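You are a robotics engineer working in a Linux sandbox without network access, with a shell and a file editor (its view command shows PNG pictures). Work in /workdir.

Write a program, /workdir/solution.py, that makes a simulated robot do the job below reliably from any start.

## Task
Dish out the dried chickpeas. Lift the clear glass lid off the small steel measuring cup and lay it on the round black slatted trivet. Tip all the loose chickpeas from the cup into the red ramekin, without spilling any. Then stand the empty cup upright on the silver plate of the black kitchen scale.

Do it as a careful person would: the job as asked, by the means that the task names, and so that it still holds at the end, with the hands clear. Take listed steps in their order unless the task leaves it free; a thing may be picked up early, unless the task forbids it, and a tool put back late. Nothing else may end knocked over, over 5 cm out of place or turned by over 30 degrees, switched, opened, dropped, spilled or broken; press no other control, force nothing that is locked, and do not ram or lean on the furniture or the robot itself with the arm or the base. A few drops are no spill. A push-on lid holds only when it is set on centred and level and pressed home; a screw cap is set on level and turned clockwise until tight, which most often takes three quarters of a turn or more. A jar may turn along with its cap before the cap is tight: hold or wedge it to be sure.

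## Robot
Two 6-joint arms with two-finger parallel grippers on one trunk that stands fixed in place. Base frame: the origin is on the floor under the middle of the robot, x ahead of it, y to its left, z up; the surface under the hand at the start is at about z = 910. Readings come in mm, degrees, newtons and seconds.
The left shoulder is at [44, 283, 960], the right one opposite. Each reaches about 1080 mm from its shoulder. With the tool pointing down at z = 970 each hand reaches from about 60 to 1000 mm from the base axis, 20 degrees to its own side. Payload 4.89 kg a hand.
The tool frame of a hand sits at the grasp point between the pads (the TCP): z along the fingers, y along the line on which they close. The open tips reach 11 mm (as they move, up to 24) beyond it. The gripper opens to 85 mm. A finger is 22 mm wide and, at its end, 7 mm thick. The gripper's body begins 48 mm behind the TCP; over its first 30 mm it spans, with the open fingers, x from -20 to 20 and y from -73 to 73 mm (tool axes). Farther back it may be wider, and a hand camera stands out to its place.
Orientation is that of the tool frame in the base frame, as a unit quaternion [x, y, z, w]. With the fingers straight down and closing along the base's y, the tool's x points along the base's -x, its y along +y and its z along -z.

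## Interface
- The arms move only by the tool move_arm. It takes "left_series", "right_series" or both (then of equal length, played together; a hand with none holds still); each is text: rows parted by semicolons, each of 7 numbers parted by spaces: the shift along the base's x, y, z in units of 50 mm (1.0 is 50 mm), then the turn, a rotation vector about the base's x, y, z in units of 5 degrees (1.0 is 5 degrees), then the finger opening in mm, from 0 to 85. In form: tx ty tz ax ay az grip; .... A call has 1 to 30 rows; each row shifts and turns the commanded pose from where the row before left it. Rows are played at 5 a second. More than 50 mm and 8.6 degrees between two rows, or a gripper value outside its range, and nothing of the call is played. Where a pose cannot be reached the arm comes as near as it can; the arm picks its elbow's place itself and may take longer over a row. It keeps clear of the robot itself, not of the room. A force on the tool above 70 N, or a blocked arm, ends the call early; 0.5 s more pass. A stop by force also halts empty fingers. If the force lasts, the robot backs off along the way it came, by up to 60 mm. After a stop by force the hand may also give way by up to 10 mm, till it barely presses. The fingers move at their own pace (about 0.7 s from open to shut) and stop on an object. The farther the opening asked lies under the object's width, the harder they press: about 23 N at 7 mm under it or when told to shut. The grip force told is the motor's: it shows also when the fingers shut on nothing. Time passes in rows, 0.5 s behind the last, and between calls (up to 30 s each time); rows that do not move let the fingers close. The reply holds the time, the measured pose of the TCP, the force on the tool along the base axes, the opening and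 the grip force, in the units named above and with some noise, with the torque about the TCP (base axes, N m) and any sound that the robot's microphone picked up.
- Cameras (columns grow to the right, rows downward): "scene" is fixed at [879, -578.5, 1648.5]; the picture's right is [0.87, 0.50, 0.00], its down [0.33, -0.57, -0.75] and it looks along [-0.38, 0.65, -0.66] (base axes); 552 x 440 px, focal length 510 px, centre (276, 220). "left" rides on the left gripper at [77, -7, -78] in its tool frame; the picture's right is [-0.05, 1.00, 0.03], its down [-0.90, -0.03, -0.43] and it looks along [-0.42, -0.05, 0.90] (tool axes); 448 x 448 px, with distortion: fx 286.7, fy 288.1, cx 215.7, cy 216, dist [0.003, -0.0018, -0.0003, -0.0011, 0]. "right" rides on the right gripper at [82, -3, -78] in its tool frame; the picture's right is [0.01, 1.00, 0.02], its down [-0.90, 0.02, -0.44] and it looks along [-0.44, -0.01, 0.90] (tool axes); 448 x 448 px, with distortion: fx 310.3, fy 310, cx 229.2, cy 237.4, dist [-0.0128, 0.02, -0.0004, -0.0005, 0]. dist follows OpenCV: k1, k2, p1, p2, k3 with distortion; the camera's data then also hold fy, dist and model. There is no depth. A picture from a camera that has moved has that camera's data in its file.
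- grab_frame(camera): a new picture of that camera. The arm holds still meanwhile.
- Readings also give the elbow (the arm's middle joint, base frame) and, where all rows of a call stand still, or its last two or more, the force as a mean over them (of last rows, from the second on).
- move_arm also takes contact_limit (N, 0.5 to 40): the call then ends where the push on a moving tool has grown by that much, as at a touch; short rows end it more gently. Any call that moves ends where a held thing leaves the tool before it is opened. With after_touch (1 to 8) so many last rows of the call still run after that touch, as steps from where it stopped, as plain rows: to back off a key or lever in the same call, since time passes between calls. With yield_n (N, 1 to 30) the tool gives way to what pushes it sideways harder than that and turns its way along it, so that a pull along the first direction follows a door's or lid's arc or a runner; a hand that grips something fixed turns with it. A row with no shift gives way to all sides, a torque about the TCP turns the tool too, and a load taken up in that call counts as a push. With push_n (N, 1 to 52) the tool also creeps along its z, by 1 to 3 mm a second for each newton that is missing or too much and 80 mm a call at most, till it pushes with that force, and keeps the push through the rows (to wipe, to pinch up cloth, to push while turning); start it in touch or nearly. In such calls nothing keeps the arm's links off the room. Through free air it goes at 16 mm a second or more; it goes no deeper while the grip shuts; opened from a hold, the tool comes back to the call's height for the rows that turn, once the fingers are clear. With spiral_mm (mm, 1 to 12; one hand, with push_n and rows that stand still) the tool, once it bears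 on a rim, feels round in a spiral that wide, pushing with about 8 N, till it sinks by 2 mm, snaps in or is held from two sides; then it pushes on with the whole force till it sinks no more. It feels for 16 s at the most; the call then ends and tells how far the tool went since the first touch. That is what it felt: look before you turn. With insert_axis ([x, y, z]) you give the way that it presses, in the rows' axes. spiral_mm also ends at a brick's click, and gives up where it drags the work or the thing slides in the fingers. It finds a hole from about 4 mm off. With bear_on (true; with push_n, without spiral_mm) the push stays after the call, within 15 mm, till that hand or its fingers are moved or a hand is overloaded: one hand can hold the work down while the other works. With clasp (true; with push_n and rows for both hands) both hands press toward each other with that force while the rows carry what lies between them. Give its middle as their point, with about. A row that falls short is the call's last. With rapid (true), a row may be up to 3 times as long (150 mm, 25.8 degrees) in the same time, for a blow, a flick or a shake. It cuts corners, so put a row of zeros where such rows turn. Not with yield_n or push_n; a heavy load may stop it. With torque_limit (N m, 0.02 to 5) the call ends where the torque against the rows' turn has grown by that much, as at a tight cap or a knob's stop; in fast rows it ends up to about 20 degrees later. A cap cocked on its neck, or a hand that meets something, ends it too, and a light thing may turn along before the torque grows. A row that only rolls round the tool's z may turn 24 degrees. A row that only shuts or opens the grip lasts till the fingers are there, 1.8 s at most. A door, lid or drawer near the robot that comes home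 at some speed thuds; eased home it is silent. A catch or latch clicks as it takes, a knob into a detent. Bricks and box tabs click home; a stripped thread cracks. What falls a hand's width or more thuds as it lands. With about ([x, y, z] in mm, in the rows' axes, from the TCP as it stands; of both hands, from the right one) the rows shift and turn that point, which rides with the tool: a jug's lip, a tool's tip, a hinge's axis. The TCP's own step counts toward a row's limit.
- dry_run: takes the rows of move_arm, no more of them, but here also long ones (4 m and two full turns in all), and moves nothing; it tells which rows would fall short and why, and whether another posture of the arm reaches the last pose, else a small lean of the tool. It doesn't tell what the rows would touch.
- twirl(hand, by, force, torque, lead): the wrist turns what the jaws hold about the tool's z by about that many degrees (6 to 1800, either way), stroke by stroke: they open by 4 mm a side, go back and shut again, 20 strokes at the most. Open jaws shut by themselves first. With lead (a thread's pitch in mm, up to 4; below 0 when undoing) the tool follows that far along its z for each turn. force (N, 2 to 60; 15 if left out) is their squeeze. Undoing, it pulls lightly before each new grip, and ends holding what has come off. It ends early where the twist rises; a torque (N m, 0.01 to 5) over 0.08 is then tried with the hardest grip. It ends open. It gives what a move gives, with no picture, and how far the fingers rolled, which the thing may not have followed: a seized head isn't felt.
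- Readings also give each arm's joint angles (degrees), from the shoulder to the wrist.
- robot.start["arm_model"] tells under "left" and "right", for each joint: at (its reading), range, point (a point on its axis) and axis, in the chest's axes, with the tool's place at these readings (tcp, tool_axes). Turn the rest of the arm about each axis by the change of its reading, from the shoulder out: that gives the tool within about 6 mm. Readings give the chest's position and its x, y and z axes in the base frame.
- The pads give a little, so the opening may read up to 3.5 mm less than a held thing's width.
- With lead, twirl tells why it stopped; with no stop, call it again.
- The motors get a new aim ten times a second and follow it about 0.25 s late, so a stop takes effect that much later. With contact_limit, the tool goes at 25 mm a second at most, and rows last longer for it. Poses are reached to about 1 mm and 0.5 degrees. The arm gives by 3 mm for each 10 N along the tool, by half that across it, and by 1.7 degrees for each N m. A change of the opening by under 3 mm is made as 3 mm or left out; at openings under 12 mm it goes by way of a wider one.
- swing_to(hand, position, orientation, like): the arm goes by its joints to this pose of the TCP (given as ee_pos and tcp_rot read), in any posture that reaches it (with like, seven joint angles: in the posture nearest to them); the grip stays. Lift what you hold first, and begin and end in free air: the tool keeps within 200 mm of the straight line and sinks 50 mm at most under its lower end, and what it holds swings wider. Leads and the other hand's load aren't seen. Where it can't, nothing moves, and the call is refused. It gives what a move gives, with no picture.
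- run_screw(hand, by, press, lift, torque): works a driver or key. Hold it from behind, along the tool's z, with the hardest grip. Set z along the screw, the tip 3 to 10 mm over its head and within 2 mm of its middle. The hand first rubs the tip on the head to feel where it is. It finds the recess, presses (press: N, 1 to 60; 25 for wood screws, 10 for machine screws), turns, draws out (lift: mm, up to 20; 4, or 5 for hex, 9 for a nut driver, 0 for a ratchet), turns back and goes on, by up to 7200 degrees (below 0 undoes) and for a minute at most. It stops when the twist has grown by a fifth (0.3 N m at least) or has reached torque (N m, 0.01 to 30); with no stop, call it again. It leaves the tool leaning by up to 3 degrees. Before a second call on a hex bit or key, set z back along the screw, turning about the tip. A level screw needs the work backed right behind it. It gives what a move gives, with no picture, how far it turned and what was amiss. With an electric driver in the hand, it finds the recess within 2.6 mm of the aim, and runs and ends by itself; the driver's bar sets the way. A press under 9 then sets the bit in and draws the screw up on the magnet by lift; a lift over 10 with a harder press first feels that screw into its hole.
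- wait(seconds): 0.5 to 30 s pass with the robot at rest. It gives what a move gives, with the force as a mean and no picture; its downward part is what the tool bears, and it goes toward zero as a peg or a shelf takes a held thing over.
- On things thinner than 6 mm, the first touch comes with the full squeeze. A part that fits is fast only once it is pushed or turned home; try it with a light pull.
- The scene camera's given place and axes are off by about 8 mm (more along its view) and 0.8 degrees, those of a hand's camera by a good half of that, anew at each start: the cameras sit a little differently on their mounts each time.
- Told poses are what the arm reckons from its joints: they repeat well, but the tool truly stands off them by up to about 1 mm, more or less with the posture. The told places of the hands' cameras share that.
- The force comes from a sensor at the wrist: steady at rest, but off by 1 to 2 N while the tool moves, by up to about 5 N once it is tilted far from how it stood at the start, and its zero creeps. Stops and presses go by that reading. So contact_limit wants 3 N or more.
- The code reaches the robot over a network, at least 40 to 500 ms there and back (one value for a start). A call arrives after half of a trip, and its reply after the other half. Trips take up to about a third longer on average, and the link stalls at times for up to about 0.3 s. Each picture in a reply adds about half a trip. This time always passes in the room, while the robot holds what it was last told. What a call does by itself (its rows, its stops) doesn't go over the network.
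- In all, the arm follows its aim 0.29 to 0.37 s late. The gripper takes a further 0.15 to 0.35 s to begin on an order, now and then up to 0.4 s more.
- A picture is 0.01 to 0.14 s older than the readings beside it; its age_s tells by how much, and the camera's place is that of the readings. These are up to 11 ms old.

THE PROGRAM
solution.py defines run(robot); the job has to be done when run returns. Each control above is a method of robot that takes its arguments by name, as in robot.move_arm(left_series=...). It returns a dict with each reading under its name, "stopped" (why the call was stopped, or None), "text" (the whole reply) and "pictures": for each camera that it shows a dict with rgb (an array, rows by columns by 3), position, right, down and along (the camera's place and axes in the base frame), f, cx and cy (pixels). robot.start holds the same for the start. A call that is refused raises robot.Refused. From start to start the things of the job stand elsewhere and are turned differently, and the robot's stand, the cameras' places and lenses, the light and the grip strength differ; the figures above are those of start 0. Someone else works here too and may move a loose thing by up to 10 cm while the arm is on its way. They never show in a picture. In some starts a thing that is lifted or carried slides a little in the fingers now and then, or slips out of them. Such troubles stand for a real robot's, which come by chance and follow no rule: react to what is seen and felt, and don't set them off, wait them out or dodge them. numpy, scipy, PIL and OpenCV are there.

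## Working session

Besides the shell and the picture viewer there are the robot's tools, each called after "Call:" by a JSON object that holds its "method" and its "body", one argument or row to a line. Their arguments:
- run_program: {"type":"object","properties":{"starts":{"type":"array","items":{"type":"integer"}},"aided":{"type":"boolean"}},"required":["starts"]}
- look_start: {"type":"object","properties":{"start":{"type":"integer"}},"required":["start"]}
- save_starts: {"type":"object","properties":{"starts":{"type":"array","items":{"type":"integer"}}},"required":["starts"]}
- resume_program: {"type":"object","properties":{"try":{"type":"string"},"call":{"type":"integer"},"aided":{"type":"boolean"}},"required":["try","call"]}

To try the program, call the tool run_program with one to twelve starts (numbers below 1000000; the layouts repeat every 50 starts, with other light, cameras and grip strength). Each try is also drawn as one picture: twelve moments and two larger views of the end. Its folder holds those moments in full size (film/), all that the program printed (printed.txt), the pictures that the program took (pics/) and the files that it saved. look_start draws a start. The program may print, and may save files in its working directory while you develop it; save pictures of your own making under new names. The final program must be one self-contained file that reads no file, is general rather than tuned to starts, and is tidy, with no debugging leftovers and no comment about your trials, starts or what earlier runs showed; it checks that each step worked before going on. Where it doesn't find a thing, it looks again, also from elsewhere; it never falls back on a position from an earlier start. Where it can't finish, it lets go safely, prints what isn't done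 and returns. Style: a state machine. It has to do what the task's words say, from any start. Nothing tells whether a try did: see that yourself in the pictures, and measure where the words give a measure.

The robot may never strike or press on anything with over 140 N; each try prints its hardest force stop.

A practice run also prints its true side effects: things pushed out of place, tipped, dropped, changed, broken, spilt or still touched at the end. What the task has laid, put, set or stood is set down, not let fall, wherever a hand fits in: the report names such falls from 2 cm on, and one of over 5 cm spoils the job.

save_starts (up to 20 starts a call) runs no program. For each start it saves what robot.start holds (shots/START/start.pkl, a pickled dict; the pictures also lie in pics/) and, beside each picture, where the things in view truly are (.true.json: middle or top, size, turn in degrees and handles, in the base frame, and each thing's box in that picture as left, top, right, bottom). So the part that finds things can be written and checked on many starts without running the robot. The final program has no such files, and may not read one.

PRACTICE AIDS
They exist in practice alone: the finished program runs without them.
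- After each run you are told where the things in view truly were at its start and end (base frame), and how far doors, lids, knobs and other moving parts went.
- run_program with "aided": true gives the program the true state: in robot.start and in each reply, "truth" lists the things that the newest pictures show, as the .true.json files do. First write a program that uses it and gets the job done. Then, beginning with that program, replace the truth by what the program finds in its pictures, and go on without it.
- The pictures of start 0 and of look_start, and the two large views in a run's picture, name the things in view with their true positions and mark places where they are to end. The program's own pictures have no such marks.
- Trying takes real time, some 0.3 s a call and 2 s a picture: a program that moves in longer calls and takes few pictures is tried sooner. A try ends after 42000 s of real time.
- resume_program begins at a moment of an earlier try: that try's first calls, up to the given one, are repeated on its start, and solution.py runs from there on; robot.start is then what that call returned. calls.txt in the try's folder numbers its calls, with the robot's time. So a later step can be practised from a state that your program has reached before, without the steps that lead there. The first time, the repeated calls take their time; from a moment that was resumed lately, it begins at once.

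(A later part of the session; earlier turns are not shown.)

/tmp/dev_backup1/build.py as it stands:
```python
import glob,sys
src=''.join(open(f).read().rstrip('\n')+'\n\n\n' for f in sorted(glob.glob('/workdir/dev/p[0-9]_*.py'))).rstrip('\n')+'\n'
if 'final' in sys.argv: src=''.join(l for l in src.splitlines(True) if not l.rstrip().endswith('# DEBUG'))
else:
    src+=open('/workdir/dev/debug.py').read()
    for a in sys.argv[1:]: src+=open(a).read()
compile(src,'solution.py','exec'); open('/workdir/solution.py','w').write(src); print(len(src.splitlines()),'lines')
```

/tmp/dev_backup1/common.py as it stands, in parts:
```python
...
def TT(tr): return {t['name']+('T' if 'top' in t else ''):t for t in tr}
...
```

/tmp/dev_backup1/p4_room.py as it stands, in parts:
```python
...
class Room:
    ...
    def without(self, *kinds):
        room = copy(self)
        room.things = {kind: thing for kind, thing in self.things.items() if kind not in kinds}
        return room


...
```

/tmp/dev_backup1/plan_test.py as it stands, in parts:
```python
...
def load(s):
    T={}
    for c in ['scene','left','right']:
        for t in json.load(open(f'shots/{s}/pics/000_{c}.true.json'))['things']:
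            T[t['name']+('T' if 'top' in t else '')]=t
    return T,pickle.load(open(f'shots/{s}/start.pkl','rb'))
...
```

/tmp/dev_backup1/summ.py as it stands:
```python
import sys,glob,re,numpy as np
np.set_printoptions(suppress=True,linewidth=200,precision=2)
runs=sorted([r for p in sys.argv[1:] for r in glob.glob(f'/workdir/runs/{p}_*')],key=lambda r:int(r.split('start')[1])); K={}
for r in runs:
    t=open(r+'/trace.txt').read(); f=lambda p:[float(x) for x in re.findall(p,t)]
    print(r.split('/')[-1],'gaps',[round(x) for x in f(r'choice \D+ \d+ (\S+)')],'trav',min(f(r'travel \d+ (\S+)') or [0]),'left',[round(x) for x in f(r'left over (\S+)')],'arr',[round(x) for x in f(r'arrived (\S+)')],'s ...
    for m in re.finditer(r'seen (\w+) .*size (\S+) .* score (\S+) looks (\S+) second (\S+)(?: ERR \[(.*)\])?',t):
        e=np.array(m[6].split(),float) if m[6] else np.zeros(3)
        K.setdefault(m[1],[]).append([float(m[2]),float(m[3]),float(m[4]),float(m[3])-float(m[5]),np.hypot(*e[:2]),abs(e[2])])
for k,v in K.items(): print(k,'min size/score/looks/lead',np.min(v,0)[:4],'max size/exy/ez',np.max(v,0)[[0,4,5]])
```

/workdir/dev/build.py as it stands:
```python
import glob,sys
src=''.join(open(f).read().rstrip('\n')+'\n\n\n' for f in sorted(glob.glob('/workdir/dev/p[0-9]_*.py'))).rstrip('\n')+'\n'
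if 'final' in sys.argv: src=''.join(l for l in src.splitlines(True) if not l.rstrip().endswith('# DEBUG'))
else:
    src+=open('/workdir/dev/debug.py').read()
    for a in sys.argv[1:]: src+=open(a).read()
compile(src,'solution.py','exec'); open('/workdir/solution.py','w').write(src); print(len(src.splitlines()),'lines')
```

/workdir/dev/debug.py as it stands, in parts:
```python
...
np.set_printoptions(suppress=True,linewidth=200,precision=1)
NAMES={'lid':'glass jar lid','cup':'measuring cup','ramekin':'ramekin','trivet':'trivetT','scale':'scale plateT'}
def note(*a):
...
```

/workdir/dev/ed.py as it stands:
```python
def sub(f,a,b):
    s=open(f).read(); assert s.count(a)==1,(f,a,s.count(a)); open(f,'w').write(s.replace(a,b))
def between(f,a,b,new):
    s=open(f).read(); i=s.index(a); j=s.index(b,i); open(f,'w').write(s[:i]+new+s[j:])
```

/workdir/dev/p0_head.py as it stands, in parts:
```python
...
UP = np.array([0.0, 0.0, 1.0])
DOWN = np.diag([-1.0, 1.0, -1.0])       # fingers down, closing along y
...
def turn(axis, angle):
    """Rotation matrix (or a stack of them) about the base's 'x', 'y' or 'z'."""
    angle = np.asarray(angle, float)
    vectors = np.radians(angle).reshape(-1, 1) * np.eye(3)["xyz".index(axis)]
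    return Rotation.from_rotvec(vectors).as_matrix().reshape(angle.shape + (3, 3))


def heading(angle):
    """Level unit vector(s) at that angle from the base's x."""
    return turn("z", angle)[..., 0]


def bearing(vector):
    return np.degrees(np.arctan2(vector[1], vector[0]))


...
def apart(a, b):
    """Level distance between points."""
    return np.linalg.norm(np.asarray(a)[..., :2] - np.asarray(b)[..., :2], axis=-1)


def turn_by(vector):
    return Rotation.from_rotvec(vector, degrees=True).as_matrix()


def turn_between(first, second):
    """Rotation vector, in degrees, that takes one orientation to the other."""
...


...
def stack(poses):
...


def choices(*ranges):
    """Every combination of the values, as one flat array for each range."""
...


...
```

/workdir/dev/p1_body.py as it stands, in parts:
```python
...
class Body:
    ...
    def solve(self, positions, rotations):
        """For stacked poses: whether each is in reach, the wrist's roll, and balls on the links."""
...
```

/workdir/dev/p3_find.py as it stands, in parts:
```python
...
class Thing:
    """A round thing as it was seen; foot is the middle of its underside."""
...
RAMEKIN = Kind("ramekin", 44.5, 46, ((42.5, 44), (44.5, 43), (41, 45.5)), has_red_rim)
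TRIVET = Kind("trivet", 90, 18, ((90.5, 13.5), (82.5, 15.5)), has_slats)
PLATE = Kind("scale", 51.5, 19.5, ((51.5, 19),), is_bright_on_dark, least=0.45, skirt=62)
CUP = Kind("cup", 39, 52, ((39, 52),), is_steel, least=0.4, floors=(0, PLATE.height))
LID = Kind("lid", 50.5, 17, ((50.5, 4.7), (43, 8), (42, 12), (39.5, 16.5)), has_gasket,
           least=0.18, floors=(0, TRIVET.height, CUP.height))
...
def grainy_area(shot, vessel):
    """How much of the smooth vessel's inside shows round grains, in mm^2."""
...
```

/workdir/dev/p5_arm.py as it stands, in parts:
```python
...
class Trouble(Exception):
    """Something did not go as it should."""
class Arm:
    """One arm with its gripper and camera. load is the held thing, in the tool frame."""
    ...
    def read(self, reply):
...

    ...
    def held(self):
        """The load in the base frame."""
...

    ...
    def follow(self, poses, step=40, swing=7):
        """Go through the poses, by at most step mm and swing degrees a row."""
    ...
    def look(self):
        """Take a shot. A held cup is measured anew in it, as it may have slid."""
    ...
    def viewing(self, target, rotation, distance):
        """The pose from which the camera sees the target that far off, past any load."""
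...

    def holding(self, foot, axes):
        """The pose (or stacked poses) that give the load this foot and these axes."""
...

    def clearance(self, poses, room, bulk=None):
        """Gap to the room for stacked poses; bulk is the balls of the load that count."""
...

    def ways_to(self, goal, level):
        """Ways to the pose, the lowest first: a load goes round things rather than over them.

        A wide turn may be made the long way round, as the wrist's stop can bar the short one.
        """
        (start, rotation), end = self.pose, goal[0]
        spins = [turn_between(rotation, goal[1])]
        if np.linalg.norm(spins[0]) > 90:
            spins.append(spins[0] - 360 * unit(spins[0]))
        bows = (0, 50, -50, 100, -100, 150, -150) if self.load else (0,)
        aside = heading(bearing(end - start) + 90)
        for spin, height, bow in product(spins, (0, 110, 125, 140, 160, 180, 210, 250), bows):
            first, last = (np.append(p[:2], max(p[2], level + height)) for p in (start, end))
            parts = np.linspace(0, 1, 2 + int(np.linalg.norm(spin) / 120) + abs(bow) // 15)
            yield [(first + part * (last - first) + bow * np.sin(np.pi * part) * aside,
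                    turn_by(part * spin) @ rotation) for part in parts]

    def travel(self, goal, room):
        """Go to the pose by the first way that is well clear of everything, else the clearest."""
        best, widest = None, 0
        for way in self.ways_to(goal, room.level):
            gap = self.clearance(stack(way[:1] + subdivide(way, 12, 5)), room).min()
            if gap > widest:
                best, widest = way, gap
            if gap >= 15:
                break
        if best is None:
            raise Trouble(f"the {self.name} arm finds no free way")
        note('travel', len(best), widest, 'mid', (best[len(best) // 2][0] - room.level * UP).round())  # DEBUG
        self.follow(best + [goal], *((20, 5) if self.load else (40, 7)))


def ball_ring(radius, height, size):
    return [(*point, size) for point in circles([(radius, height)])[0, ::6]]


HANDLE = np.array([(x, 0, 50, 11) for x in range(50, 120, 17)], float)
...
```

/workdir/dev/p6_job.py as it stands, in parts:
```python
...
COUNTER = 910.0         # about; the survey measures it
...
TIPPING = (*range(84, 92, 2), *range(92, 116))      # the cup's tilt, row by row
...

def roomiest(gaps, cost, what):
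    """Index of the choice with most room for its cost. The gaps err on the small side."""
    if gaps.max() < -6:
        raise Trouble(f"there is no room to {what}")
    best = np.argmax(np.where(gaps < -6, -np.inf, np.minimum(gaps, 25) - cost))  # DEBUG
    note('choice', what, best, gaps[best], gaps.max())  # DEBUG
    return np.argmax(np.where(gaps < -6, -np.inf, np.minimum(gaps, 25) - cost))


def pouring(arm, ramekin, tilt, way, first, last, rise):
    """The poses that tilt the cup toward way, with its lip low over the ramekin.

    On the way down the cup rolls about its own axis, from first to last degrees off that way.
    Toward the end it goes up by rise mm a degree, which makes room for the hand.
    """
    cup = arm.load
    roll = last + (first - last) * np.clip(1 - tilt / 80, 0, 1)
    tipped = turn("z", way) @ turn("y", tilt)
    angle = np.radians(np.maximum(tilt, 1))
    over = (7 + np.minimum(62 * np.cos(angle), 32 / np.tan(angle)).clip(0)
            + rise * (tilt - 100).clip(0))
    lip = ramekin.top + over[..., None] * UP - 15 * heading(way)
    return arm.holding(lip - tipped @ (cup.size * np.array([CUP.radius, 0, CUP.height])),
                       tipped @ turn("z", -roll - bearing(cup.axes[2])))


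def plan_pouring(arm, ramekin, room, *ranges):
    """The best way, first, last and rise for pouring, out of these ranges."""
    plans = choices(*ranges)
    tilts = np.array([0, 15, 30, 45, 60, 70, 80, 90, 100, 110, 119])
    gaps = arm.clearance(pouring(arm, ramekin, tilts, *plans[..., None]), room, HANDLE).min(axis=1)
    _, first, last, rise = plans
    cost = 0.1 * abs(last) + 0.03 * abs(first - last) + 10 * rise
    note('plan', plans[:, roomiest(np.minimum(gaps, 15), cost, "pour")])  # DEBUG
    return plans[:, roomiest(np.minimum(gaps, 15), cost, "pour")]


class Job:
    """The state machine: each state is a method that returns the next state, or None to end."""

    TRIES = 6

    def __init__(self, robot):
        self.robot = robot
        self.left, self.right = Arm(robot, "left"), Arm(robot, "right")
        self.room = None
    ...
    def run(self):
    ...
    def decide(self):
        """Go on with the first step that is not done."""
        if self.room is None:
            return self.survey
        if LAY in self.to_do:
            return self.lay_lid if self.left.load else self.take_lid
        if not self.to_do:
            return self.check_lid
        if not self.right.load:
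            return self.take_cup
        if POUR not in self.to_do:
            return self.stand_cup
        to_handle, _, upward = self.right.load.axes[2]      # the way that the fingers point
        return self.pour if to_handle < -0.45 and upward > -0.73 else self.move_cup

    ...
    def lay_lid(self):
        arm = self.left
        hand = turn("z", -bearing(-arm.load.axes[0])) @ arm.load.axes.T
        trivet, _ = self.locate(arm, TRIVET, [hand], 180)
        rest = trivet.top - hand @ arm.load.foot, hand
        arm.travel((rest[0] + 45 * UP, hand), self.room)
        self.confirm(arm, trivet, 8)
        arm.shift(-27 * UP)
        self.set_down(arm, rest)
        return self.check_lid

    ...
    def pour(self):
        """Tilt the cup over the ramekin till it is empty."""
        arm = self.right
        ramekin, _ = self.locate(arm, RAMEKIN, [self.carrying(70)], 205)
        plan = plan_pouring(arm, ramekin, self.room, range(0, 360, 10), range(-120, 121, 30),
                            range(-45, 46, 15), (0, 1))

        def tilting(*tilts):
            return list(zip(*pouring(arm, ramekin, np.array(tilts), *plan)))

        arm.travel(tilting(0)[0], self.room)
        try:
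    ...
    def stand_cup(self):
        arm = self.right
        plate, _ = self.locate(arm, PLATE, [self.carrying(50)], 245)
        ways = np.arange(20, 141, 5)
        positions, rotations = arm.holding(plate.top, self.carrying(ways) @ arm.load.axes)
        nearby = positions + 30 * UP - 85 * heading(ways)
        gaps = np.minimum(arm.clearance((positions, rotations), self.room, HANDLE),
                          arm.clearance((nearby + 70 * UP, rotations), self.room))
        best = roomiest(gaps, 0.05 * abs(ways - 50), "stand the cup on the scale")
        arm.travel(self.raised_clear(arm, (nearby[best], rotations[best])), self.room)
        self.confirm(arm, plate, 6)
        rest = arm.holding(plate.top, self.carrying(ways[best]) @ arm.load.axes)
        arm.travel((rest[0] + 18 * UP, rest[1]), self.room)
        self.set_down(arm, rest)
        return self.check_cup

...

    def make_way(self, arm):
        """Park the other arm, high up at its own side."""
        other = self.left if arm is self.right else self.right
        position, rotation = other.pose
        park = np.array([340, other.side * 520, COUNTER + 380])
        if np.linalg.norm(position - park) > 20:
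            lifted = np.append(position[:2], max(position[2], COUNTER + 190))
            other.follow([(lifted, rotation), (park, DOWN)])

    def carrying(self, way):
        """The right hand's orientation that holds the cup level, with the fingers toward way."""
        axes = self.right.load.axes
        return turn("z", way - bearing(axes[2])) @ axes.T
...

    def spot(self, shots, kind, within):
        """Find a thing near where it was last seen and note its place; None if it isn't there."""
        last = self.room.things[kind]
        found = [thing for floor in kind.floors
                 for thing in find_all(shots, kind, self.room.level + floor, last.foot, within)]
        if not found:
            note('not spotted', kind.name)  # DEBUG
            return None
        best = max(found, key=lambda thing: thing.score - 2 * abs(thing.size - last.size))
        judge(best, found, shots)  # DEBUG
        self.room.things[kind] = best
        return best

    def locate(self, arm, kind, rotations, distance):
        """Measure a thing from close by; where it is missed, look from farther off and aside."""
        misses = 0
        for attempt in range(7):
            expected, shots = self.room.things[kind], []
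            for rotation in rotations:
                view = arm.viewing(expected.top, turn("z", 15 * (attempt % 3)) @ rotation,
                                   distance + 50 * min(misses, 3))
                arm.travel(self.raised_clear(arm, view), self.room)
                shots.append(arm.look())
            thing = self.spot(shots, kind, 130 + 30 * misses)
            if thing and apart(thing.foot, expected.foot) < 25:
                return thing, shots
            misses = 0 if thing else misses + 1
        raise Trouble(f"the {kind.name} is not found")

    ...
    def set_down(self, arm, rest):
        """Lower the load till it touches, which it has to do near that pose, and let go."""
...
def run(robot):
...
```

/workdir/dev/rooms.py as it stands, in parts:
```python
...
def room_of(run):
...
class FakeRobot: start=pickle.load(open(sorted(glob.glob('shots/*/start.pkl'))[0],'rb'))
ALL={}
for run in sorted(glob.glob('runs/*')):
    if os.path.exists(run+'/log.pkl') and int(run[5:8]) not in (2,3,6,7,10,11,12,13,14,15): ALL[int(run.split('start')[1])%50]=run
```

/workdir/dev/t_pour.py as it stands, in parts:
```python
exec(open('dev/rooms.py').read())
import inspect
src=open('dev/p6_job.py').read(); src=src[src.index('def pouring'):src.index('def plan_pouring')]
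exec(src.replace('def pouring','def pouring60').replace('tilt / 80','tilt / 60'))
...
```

```bash
cd /workdir && python - <<'E'
exec(open('dev/ed.py').read())
f='dev/p5_arm.py'
between(f,'    def ways_to(','    def travel(','''    def rolling(self, poses):
        """How far the wrist has to roll to each of the stacked poses."""
        return abs(self.body.solve(*poses)[1] - self.body.solve(*stack([self.pose]))[1])

    def ways_to(self, goal, level):
        """Ways to the pose, the lowest first: a load goes round things rather than over them.

        As the wrist's stop may bar the short turn, the last ways turn the long way round, with
        the hand drawn in and more upright.
        """
        (start, rotation), end = self.pose, goal[0]
        spin = turn_between(rotation, goal[1])
        aside = heading(bearing(end - start) + 90)
        inward = heading(bearing(self.body.base - (start + end) / 2))

        def way(height, bow, round_by):
            first, last = (np.append(p[:2], max(p[2], level + height)) for p in (start, end))
            count = int((np.linalg.norm(spin) / 8 + np.linalg.norm(bow) + abs(round_by)) / 15)
            between = []
            for part in np.linspace(0, 1, 2 + count)[1:-1]:
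                turned = turn("z", part * round_by) @ turn_by(part * spin) @ rotation
                upright = turn_by(20 * bool(round_by) * np.cross(UP, turned[:, 2]))
                between.append((first + part * (last - first) + np.sin(np.pi * part) * bow,
                                upright @ turned))
            return [(first, rotation), *between, (last, goal[1])]

        heights = (0, 110, 125, 140, 160, 180, 210, 250)
        for height, bow in product(heights, (0, 50, -50, 100, -100, 150, -150) if self.load else (0,)):
            yield way(height, bow * aside, 0)
        for height, bow in product(heights, range(0, 301, 60)):
            yield way(height, bow * inward, -360 * np.sign(spin[2]))

''')
sub(f,'''def ball_ring(''','''    def look_at(self, target, rotation, distance, room):
        """Take a shot of the target, from a place turned and raised as far as room demands."""
        turns, rises = choices(range(-60, 61, 15), range(0, 120, 10))
        positions, rotations = self.viewing(target + rises[:, None] * UP,
                                            turn("z", turns) @ rotation, distance)
        gaps = np.minimum(self.clearance((positions, rotations), room), 15)
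        cost = 0.05 * abs(turns) + 0.03 * rises + 0.02 * self.rolling((positions, rotations))
        best = roomiest(gaps, cost, "look")
        self.travel((positions[best], rotations[best]), room)
        return self.look()


def roomiest(gaps, cost, what):
    """Index of the choice with most room for its cost. The gaps err on the small side."""
    if gaps.max() < -6:
        raise Trouble(f"there is no room to {what}")
    best = np.argmax(np.where(gaps < -6, -np.inf, np.minimum(gaps, 25) - cost))  # DEBUG
    what == 'look' or note('choice', what, best, gaps[best], gaps.max())  # DEBUG
    return np.argmax(np.where(gaps < -6, -np.inf, np.minimum(gaps, 25) - cost))


def ball_ring(''')
s=open(f).read().replace('''(40, 7)))


    def look_at''','''(40, 7)))

    def look_at'''); open(f,'w').write(s)
f='dev/p6_job.py'
between(f,'def roomiest','def pouring','')
between(f,'def plan_pouring','class Job','''def plan_pouring(arm, ramekin, room, ways=range(0, 360, 10), firsts=range(-120, 121, 30),
                 lasts=range(-30, 31, 15), rises=(0, 1)):
    """The best way, first, last and rise for pouring, out of these."""
    _, first, last, rise = plans = choices(ways, firsts, lasts, rises)
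    tilts = np.array([0, 15, 30, 45, 60, 70, 80, 90, 100, 110, 119])
    positions, rotations = pouring(arm, ramekin, tilts, *plans[..., None])
    gaps = arm.clearance((positions, rotations), room, HANDLE).min(axis=1)
    cost = (0.1 * abs(last) + 0.03 * abs(first - last) + 10 * rise
            + 0.02 * arm.rolling((positions[:, 0], rotations[:, 0])))
    return plans[:, roomiest(np.minimum(gaps, 15), cost, "pour")]


def carrying(arm, way):
    """The tool's orientation that holds the cup level, with the fingers pointing toward way."""
    return turn("z", way - bearing(arm.load.axes[2])) @ arm.load.axes.T


def plan_standing(arm, plate, room):
    """The best way for the fingers to point as they stand the cup on the plate."""
    ways = np.arange(0, 360, 5)
    positions, rotations = arm.holding(plate.top, carrying(arm, ways) @ arm.load.axes)
    gaps = np.min([arm.clearance((positions + back * (UP - heading(ways)), rotations), room, HANDLE)
                   for back in (0, 40, 80)], axis=0)
    gaps = ndimage.minimum_filter(gaps, 5, mode="wrap")
    return ways[roomiest(gaps, 0.08 * arm.rolling((positions, rotations)), "stand the cup")]


''')
between(f,'        ramekin, _ = self.locate(arm, RAMEKIN','        def tilting','''        way, first, _, _ = plan_pouring(arm, self.room.things[RAMEKIN], self.room)
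        ramekin, _ = self.locate(arm, RAMEKIN, [carrying(arm, way - first)], 205)
        plan = plan_pouring(arm, ramekin, self.room)
        note('plan', plan)  # DEBUG

''')
between(f,'        plate, _ = self.locate(arm, PLATE','        self.set_down(arm, rest)\n        return self.check_cup','''        way = plan_standing(arm, self.room.things[PLATE], self.room)
        plate, _ = self.locate(arm, PLATE, [carrying(arm, way)], 245)
        way = plan_standing(arm, plate, self.room)
        plate, _ = self.locate(arm, PLATE, [carrying(arm, way)], 200)
        rest = arm.holding(plate.top, carrying(arm, way) @ arm.load.axes)
        arm.travel((rest[0] + 18 * UP, rest[1]), self.room)
''')
sub(f,'''        plate, _ = self.locate(arm, PLATE, [carrying(arm, way)], 245)
        way = plan_standing(arm, plate, self.room)
        plate, _ = self.locate(arm, PLATE, [carrying(arm, way)], 200)
''','''        for distance in (245, 205):
            plate, _ = self.locate(arm, PLATE, [carrying(arm, way)], distance)
            way = plan_standing(arm, plate, self.room)
''')
between(f,'    def make_way','    def spot','''    def make_way(self, arm):
        """Park the other arm, high up at its own side."""
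        other = self.left if arm is self.right else self.right
        park = np.array([340, other.side * 520, COUNTER + 380])
        if np.linalg.norm(other.pose[0] - park) < 20:
            return
        if self.room:
            other.travel((park, DOWN), self.room)
        else:
            other.follow([(park, DOWN)])

''')
between(f,'            expected, shots = self.room.things[kind], []','            thing = self.spot(shots','''            expected = self.room.things[kind]
            shots = [arm.look_at(expected.top, turn("z", 15 * (attempt % 3)) @ rotation,
                                 distance + 50 * min(misses, 3), self.room)
                     for rotation in rotations]
''')
E
cat > dev/t_chain.py <<'E'
exec(open('dev/rooms.py').read())
OUT=[]
def note(*a):
    if a[0]=='choice': OUT.append('%s:%.0f'%(a[1].split()[0],a[3]))
    if a[0]=='plan': OUT.append(str(a[1]))
    if a[0]=='travel' and (a[1]>3 or a[2]<12): OUT.append('T%d/%.0f/h%.0f'%(a[1],a[2],a[4][2]))
    if a[0]=='TROUBLE': OUT.append('!!'+str(a[1]))
    if a[0]=='STATE' and a[1]=='move_cup': OUT.append('MOVE')
def judge(*a): pass
def play(self,poses,**k):
    self.pose=poses[-1]; self.gap=79; return 'touch' if k else None
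Arm.play=play; Arm.look=lambda s:None
def feel(self,pose,step=2.5,force=4):
    self.pose=(pose[0]+(9*UP if step==2 else 7*UP if step==2.5 else 0),pose[1]); return True
Arm.feel=feel
Job.spot=lambda s,shots,kind,w:s.room.things[kind]; Job.confirm=lambda s,a,t,tol:t
with_handle=lambda s,c:c; refine=lambda s,t,**k:t; grainy_area=lambda s,v:0 if v.kind is CUP else 5000
FakeRobot.wait=lambda **k:None
rng=np.random.default_rng(int(sys.argv[2]) if len(sys.argv)>2 else 0); mode=sys.argv[1]
_print=print; print=lambda *a:OUT.append('OK' if 'is done' in a[0] else '')
def one(n):
    OUT.clear(); run=ALL[n]; room=room_of(run); rng=np.random.default_rng([n,int(sys.argv[2])])
    T=TT(pickle.load(open(run+'/log.pkl','rb'))[0][-1]); yaw=T['measuring cup']['yaw'] if 'measuring cup' in T else -88
    k={'r':RAMEKIN,'c':LID,'p':PLATE,'t':TRIVET,'y':LID}.get(mode)
    if mode=='y': yaw=rng.uniform(-180,180)
    for _ in range(500 if k else 0):
        t=room.things[k]; f=t.foot+rng.uniform(40,100)*heading(rng.uniform(0,360)); p=np.append(f[:2],room.level+10)
        bl=[x for x in [*room.without(k).things.values(),*room.others]]
        if f[0]>370 and min(apart(f,x.foot)-x.radius-x.kind.skirt for x in bl)>t.radius+t.kind.skirt+5 and room.to_clutter[tuple(((f[:2]-room.chart.low)/2).astype(int))]>t.radius-5: room.things[k]=replace(t,foot=f); break
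    room.things[CUP]=Thing(CUP,room.things[LID].foot-52*UP,turn('z',yaw))
    J=Job(FakeRobot); J.room=room; J.survey=J.decide; J.TRIES=2; t0=time.process_time(); J.run()
    return '%2d %2.0fs '%(n,time.process_time()-t0)+' '.join(OUT)
import multiprocessing as mp
with mp.Pool(4) as p:
    for l in p.map(one,sorted(ALL)):
        if len(sys.argv)<4 or '!!' in l: _print(l)
E
nproc; OMP_NUM_THREADS=1 python dev/t_chain.py - 0
```

```text
2
 0  2s take:10 take:-1 pour:15 T8/15/h113 pour:15 [290. -60.   0.   0.] T38/17/h160 pour:15 stand:33 T38/34/h180 stand:33 stand:33 OK
 1  2s take:10 take:18 pour:15 pour:15 [310. -30.   0.   0.] T30/26/h125 pour:15 stand:33 T46/18/h160 stand:33 stand:33 OK
 2  2s take:10 take:23 pour:15 pour:15 [310. -30.   0.   0.] T34/26/h125 pour:15 stand:33 T46/19/h160 stand:33 T5/15/h124 stand:33 T8/17/h95 OK
 3  2s take:10 take:1 pour:15 T5/16/h113 pour:15 [310. -30.   0.   0.] T30/25/h125 pour:15 stand:33 T30/25/h125 stand:33 stand:33 OK
 4  2s take:10 take:26 pour:15 pour:15 [320. -30.   0.   0.] T30/26/h125 pour:15 stand:33 T38/34/h180 stand:33 stand:33 OK
 5  1s take:10 take:18 pour:15 T8/23/h96 pour:15 [160.  90.  15.   0.] pour:15 stand:31 T8/15/h97 stand:33 stand:33 OK
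 6  2s take:10 take:0 pour:15 T31/24/h108 pour:15 [300.   0.   0.   0.] pour:15 stand:33 T47/19/h160 stand:33 stand:33 OK
 7  1s take:10 take:15 pour:15 T26/16/h97 pour:15 [320. -30.   0.   0.] pour:15 stand:33 T30/21/h125 stand:33 stand:33 OK
 8  1s take:10 take:25 pour:15  !!there is no room to look pour:15  !!there is no room to look set:24 
 9  2s take:10 take:11 pour:15 T5/15/h98 pour:15 [290. -60.   0.   0.] T34/25/h125 pour:15 stand:33 T46/15/h160 stand:33 stand:33 OK
10  2s take:10 take:27 pour:15 T26/23/h98 pour:15 [290. -60.   0.   0.] pour:15 stand:33 T38/34/h180 stand:33 stand:33 OK
11  1s take:10 take:28 pour:15 T8/16/h113 pour:15 [180.  90.   0.   0.] pour:15 stand:31 T8/15/h98 stand:33 stand:33 OK
12  2s take:10 take:26 pour:15 pour:15 [320. -30.   0.   0.] T34/26/h125 pour:15 stand:33 T34/34/h180 stand:33 stand:33 OK
13  2s take:10 take:-4 pour:13 pour:13 [310. -60.  15.   0.] T30/34/h180 pour:13 stand:33 T38/34/h180 stand:33 stand:33 OK
14  1s take:10 take:7 pour:15 T12/17/h110 pour:15 [ 80. -30.   0.   0.] T5/17/h110 pour:15 stand:1 stand:1 stand:1 T5/17/h130 OK
15  2s take:10 take:25 pour:14 T26/34/h98 pour:14 [320. -30.   0.   0.] pour:14 stand:33 T46/17/h160 stand:33 stand:33 OK
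16  1s take:10 take:26 pour:15 T8/18/h110 pour:15 [160.  60.   0.   0.] pour:15 stand:28 stand:28 T5/18/h129 stand:28 T5/17/h97 OK
17  2s take:10 take:11 pour:15 T5/16/h113 pour:15 [280. -60.   0.   0.] T38/20/h160 pour:15 stand:33 T38/34/h180 stand:33 stand:33 OK
18  2s take:10 take:14 pour:15 T26/21/h98 pour:15 [320. -30.   0.   0.] pour:15 stand:33 T34/34/h180 stand:33 stand:33 OK
19  2s take:10 take:13 pour:15 T12/16/h113 pour:15 [290. -60. -15.   1.] T46/34/h180 pour:13 stand:33 T42/34/h180 stand:33 stand:33 OK
```

```bash
cd /workdir && python - <<'E'
exec(open('dev/ed.py').read())
f='dev/p6_job.py'
sub(f,'+ 10 * rise\n            + 0.02 * arm','+ 3 * rise\n            + 0.05 * arm')
E
cat > dev/x2.py <<'E'

_follow=Arm.follow
def follow(self,poses,step=40,swing=7):
    if len(poses)!=len(TIPPING) or step!=5: return _follow(self,poses,step,swing)
    for k in range(2,len(poses),3):
        _follow(self,poses[max(k-2,0):k+1],step,swing); load=self.load
        note('EXP',grainy_area(self.look(),self.held),self.held.lean,TRUTH['measuring cup']['tilt']); self.load=load
Arm.follow=follow
E
python dev/build.py dev/x2.py;  OMP_NUM_THREADS=1 python dev/t_chain.py - 0 | sed 's/take:10 //'
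```

```text
1229 lines
 0  2s take:-1 pour:15 T8/15/h113 pour:15 [290. -60.   0.   0.] T38/17/h160 pour:15 stand:33 T38/34/h180 stand:33 stand:33 OK
 1  1s take:18 pour:15 T8/17/h110 pour:15 [170.  60.   0.   1.] pour:15 stand:33 stand:33 stand:33 OK
 2  1s take:23 pour:14 T8/17/h110 pour:15 [180.  60.   0.   1.] pour:14 stand:33 stand:33 T5/15/h124 stand:33 T8/17/h95 OK
 3  1s take:1 pour:13 T12/17/h110 pour:13 [180.  60. -15.   1.] pour:15 stand:33 stand:33 stand:33 OK
 4  1s take:26 pour:15 pour:6 [210. 120.   0.   0.] pour:15 stand:33 T12/15/h98 stand:33 stand:33 OK
 5  1s take:18 pour:15 T8/23/h96 pour:15 [160.  90.  15.   0.] pour:15 stand:31 T8/15/h97 stand:33 stand:33 OK
 6  2s take:0 pour:15 T31/24/h108 pour:15 [300.   0.   0.   0.] pour:15 stand:33 T47/19/h160 stand:33 stand:33 OK
 7  1s take:15 pour:15 T12/16/h113 pour:15 [170.  90.   0.   1.] pour:15 stand:25 T8/15/h97 stand:33 stand:33 OK
 8  1s take:25 pour:15  !!there is no room to look pour:15  !!there is no room to look set:24 
 9  1s take:11 pour:8 T8/16/h113 pour:8 [180.  90.   0.   1.] pour:15 stand:33 T8/15/h98 stand:33 stand:33 OK
10  2s take:27 pour:15 T26/23/h98 pour:15 [290. -60.   0.   0.] pour:15 stand:33 T38/34/h180 stand:33 stand:33 OK
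11  1s take:28 pour:15 T8/16/h113 pour:15 [180.  90.   0.   0.] pour:15 stand:31 T8/15/h98 stand:33 stand:33 OK
12  1s take:26 pour:15 pour:9 [220. 120. -15.   0.] pour:15 stand:33 T12/15/h98 stand:33 stand:33 OK
13  2s take:-4 pour:11 T26/20/h125 pour:14 [290. -60.   0.   1.] pour:14 stand:33 T38/34/h180 stand:33 stand:33 OK
14  1s take:7 pour:12 T12/15/h142 pour:15 [ 80. -30.   0.   0.] T12/15/h139 pour:15 stand:1 stand:1 stand:1 T5/17/h130 OK
15  2s take:25 pour:14 T26/34/h98 pour:14 [320. -30.   0.   0.] pour:15 stand:33 T46/17/h160 stand:33 stand:33 OK
16  1s take:26 pour:15 T8/18/h110 pour:15 [160.  60.   0.   0.] pour:15 stand:28 stand:28 T5/18/h129 stand:28 T5/17/h97 OK
17  2s take:11 pour:15 T5/16/h113 pour:15 [280. -60.   0.   0.] T38/20/h160 pour:15 stand:33 T38/34/h180 stand:33 stand:33 OK
18  2s take:14 pour:15 T26/21/h98 pour:15 [320. -30.   0.   0.] pour:15 stand:33 T34/34/h180 stand:33 stand:33 OK
19  3s take:13 pour:14 T9/15/h113 pour:14 [280. -60. -15.   1.]  !!the right arm finds no free way pour:14 pour:14 [280. -60. -15.   1.]  !!the right arm finds no free way set:23 
```

Call:
{"method": "run_program", "body": {
  "starts": [69,66,101],
  "aided": true
}}

```text
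start 69: the program ran to its end; ended at 270 s after 118 calls; force stops 0; side effects: none; picture: runs/018_start69/film.png
truly, at the start (base frame, mm): glass jar lid middle [482.0, 5.0, 979.0], turned -89.0 degrees; trivet top [512.0, 229.0, 936.0], turned -66.0 degrees; measuring cup middle [483.0, -37.0, 944.0], turned -89.0 degrees; ramekin middle [840.0, 90.0, 941.0], turned 10.0 degrees; scale plate top [922.0, -60.0, 938.0], turned -91.0 degrees; trivet middle [512.0, 229.0, 927.0], turned -66.0 degrees; hot plate dial middle [696.0, 341.0, 986.0], turned to 0.0 degrees (shut 0.0, open 165.0); coconut oil bowl middle [503.0, -235.0, 952.0], turned -89.0 degrees; coconut oil lump middle [493.0, -223.0, 931.0]; coconut oil lump middle [488.0, -255.0, 929.0]; lavender bottle cap middle [549.0, -314.0, 979.0], turned -70.0 degrees; coconut oil lump middle [526.0, -244.0, 931.0]; coconut oil lump middle [516.0, -260.0, 930.0]; shallow saucepan middle [782.0, 451.0, 1035.0], turned 131.0 degrees; pot holder middle [498.0, 521.0, 924.0], turned -111.0 degrees; electric hot plate middle [790.0, 393.0, 954.0], turned -89.0 degrees
truly, at the end (base frame, mm): glass jar lid middle [514.0, 230.0, 945.0], turned -89.0 degrees; trivet top [512.0, 229.0, 936.0], turned -66.0 degrees; measuring cup middle [922.0, -100.0, 964.0], turned -90.0 degrees; ramekin middle [840.0, 90.0, 941.0], turned 10.0 degrees; pot holder middle [498.0, 521.0, 924.0], turned -111.0 degrees; teaspoon middle [444.0, -656.0, 925.0], turned 71.0 degrees; tea tree bottle cap middle [556.0, -371.0, 979.0], turned -129.0 degrees; spoon middle [511.0, -623.0, 927.0], turned 84.0 degrees; lavender bottle cap middle [549.0, -314.0, 979.0], turned -70.0 degrees; tea tree oil bottle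 middle [556.0, -371.0, 950.0], turned -129.0 degrees; timer dial middle [610.0, -672.0, 966.0], turned to 0.0 degrees (shut 0.0, open 355.0)
truly, parts that move: hot plate dial turns from 0 (shut) to 165 (open) degrees: 0 at the start, 0 to 0 on the way, 0 at the end; scale tare button slides from 0 (shut) to 2 (open) mm: -0 at the start, -0 to -0 on the way, -0 at the end; scale power button slides from 0 (shut) to 2 (open) mm: -0 at the start, -0 to -0 on the way, -0 at the end; timer dial turns from 0 (shut) to 355 (open) degrees: 0 at the start, 0 to 0 on the way, 0 at the end; top island chest drawer slides from 0 (shut) to 475 (open) mm: 0 at the start, 0 to 0 on the way, 0 at the end
The job is done.

start 66: the program ran to its end; ended at 241 s after 112 calls; force stops 0; side effects: none; picture: runs/018_start66/film.png
truly, at the start (base frame, mm): glass jar lid middle [469.0, -94.0, 973.0], turned -92.0 degrees; trivet top [473.0, 135.0, 931.0], turned -26.0 degrees; measuring cup middle [468.0, -137.0, 939.0], turned -92.0 degrees; ramekin middle [789.0, -35.0, 936.0], turned -3.0 degrees; scale plate top [887.0, -218.0, 932.0], turned -73.0 degrees; coconut oil bowl middle [477.0, -335.0, 947.0], turned -92.0 degrees; trivet middle [473.0, 135.0, 922.0], turned -26.0 degrees; tea tree bottle cap middle [467.0, -460.0, 973.0], turned -105.0 degrees; coconut oil lump middle [467.0, -322.0, 926.0]; lavender bottle cap middle [525.0, -441.0, 973.0], turned -56.0 degrees; coconut oil lump middle [461.0, -354.0, 924.0]; coconut oil lump middle [499.0, -346.0, 925.0]; coconut oil lump middle [488.0, -361.0, 924.0]; tea tree oil bottle middle [467.0, -460.0, 944.0], turned -105.0 degrees; lavender oil bottle middle [525.0, -441.0, 944.0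], turned -56.0 degrees; ribbed glass bowl middle [648.0, -257.0, 958.0], turned -104.0 degrees
truly, at the end (base frame, mm): glass jar lid middle [473.0, 135.0, 939.0], turned -92.0 degrees; trivet top [473.0, 135.0, 931.0], turned -26.0 degrees; measuring cup middle [873.0, -256.0, 958.0], turned -111.0 degrees; ramekin middle [789.0, -35.0, 936.0], turned -3.0 degrees; scale plate top [887.0, -218.0, 932.0], turned -73.0 degrees; tea tree bottle cap middle [467.0, -460.0, 973.0], turned -105.0 degrees; lavender bottle cap middle [525.0, -441.0, 973.0], turned -56.0 degrees; tea tree oil bottle middle [467.0, -460.0, 944.0], turned -105.0 degrees; lavender oil bottle middle [525.0, -441.0, 944.0], turned -56.0 degrees; coconut oil bowl middle [477.0, -335.0, 947.0], turned -92.0 degrees; coconut oil lump middle [461.0, -354.0, 924.0]; spoon middle [458.0, -712.0, 922.0], turned 83.0 degrees; coconut oil lump middle [488.0, -361.0, 924.0]; pot holder middle [535.0, 437.0, 919.0], turned -82.0 degrees; teaspoon middle [394.0, -752.0, 920.0], turned 68.0 degrees; coconut oil lump middle [467.0, -322.0, 926.0]
truly, parts that move: scale power button slides from 0 (shut) to 2 (open) mm: -0 at the start, -0 to -0 on the way, -0 at the end; scale tare button slides from 0 (shut) to 2 (open) mm: -0 at the start, -0 to -0 on the way, -0 at the end; hot plate dial turns from 0 (shut) to 165 (open) degrees: 0 at the start, 0 to 0 on the way, 0 at the end
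The job is done.

start 101: the program ran to its end; ended at 219 s after 112 calls; force stops 0; side effects: none; picture: runs/018_start101/film.png
truly, at the start (base frame, mm): glass jar lid middle [449.0, -69.0, 973.0], turned -90.0 degrees; trivet top [435.0, 100.0, 931.0], turned -165.0 degrees; measuring cup middle [449.0, -111.0, 939.0], turned -90.0 degrees; ramekin middle [673.0, 66.0, 936.0], turned 104.0 degrees; scale plate top [861.0, -175.0, 932.0], turned -87.0 degrees; coconut oil bowl middle [464.0, -309.0, 947.0], turned -90.0 degrees; trivet middle [435.0, 100.0, 922.0], turned -165.0 degrees; coconut oil lump middle [453.0, -296.0, 925.0]; ribbed glass bowl middle [596.0, -197.0, 958.0], turned -58.0 degrees; coconut oil lump middle [448.0, -328.0, 924.0]; coconut oil lump middle [486.0, -319.0, 925.0]; coconut oil lump middle [475.0, -334.0, 924.0]; lavender bottle cap middle [490.0, -400.0, 973.0], turned -77.0 degrees; lavender oil bottle middle [490.0, -400.0, 944.0], turned -77.0 degrees
truly, at the end (base frame, mm): glass jar lid middle [435.0, 100.0, 939.0], turned -90.0 degrees; trivet top [435.0, 100.0, 931.0], turned -165.0 degrees; measuring cup middle [860.0, -216.0, 958.0], turned -91.0 degrees; ramekin middle [673.0, 66.0, 936.0], turned 104.0 degrees; scale plate top [861.0, -175.0, 932.0], turned -87.0 degrees; lavender bottle cap middle [490.0, -400.0, 973.0], turned -77.0 degrees; tea tree bottle cap middle [550.0, -485.0, 973.0], turned -146.0 degrees; lavender oil bottle middle [490.0, -400.0, 944.0], turned -77.0 degrees; teaspoon middle [393.0, -703.0, 920.0], turned 79.0 degrees; tea tree oil bottle middle [550.0, -485.0, 944.0], turned -146.0 degrees; pot holder middle [472.0, 393.0, 919.0], turned -120.0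 degrees; coconut oil bowl middle [464.0, -309.0, 947.0], turned -90.0 degrees; coconut oil lump middle [448.0, -328.0, 924.0]; coconut oil lump middle [475.0, -334.0, 924.0]; spoon middle [475.0, -707.0, 921.0], turned 53.0 degrees; coconut oil lump middle [486.0, -319.0, 925.0]
truly, parts that move: scale power button slides from 0 (shut) to 2 (open) mm: -0 at the start, -0 to -0 on the way, -0 at the end; scale tare button slides from 0 (shut) to 2 (open) mm: -0 at the start, -0 to -0 on the way, -0 at the end; hot plate dial turns from 0 (shut) to 165 (open) degrees: 0 at the start, 0 to 0 on the way, 0 at the end; top island chest drawer slides from 0 (shut) to 475 (open) mm: 0 at the start, 0 to 0 on the way, 0 at the end
The job is done.
```

```bash
cd /workdir && python dev/summ.py 018 | cut -c1-320 | head -4; for r in runs/018*; do echo $r $(grep -hE "^(plan|EXP)" $r/trace.txt); done
```

```text
018_start66 gaps [10, 26, 15, 15, 15, 33, 31, 31] trav 15.54 left [0] arr [6105] set [0.2, 2.7] oth plss [] ['lotion jar lid [122. -49.   0.]']
018_start69 gaps [10, 13, 15, 13, 15, 30, 25, 27] trav 15.13 left [0] arr [6585] set [-0.1, 4.4] oth pssl [] []
018_start101 gaps [10, 10, 15, 15, 15, 28, 28, 28] trav 15.93 left [4] arr [7900] set [-0.0, 2.4] oth psls [] ['measuring cup [ 0.  0. -2.]']
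confirm {'lid': (0.95, 0.4), 'trivet': (0.93, 1.42), 'cup': (0.99, 1.17), 'ramekin': (0.86, 0.92)}
runs/018_start101 plan [170. 60. 0. 1.] EXP 3577.46 87.13 91 EXP 2932.55 92.45 95 EXP 2964.83 97.96 99 EXP 2963.98 101.12 102 EXP 2957.56 103.29 104 EXP 800.63 107.20 107 EXP 0.00 110.44 111 EXP 0.00 112.55 113 EXP 19.32 116.72 117
runs/018_start66 plan [160. 60. 0. 0.] EXP 3397.88 87.65 91 EXP 2747.87 94.76 96 EXP 2790.64 97.67 99 EXP 2905.18 100.02 102 EXP 2875.87 103.39 105 EXP 834.87 107.42 108 EXP 0.00 110.49 111 EXP 0.00 113.92 114 EXP 0.00 116.04 117
runs/018_start69 plan [290. -60. -15. 1.] EXP 3559.22 86.20 91 EXP 2966.33 91.34 95 EXP 2984.37 93.13 98 EXP 2952.22 95.83 101 EXP 2958.67 99.44 104 EXP 614.31 106.81 107 EXP 0.00 110.43 110 EXP 0.00 113.73 114 EXP 0.00 116.54 116
```

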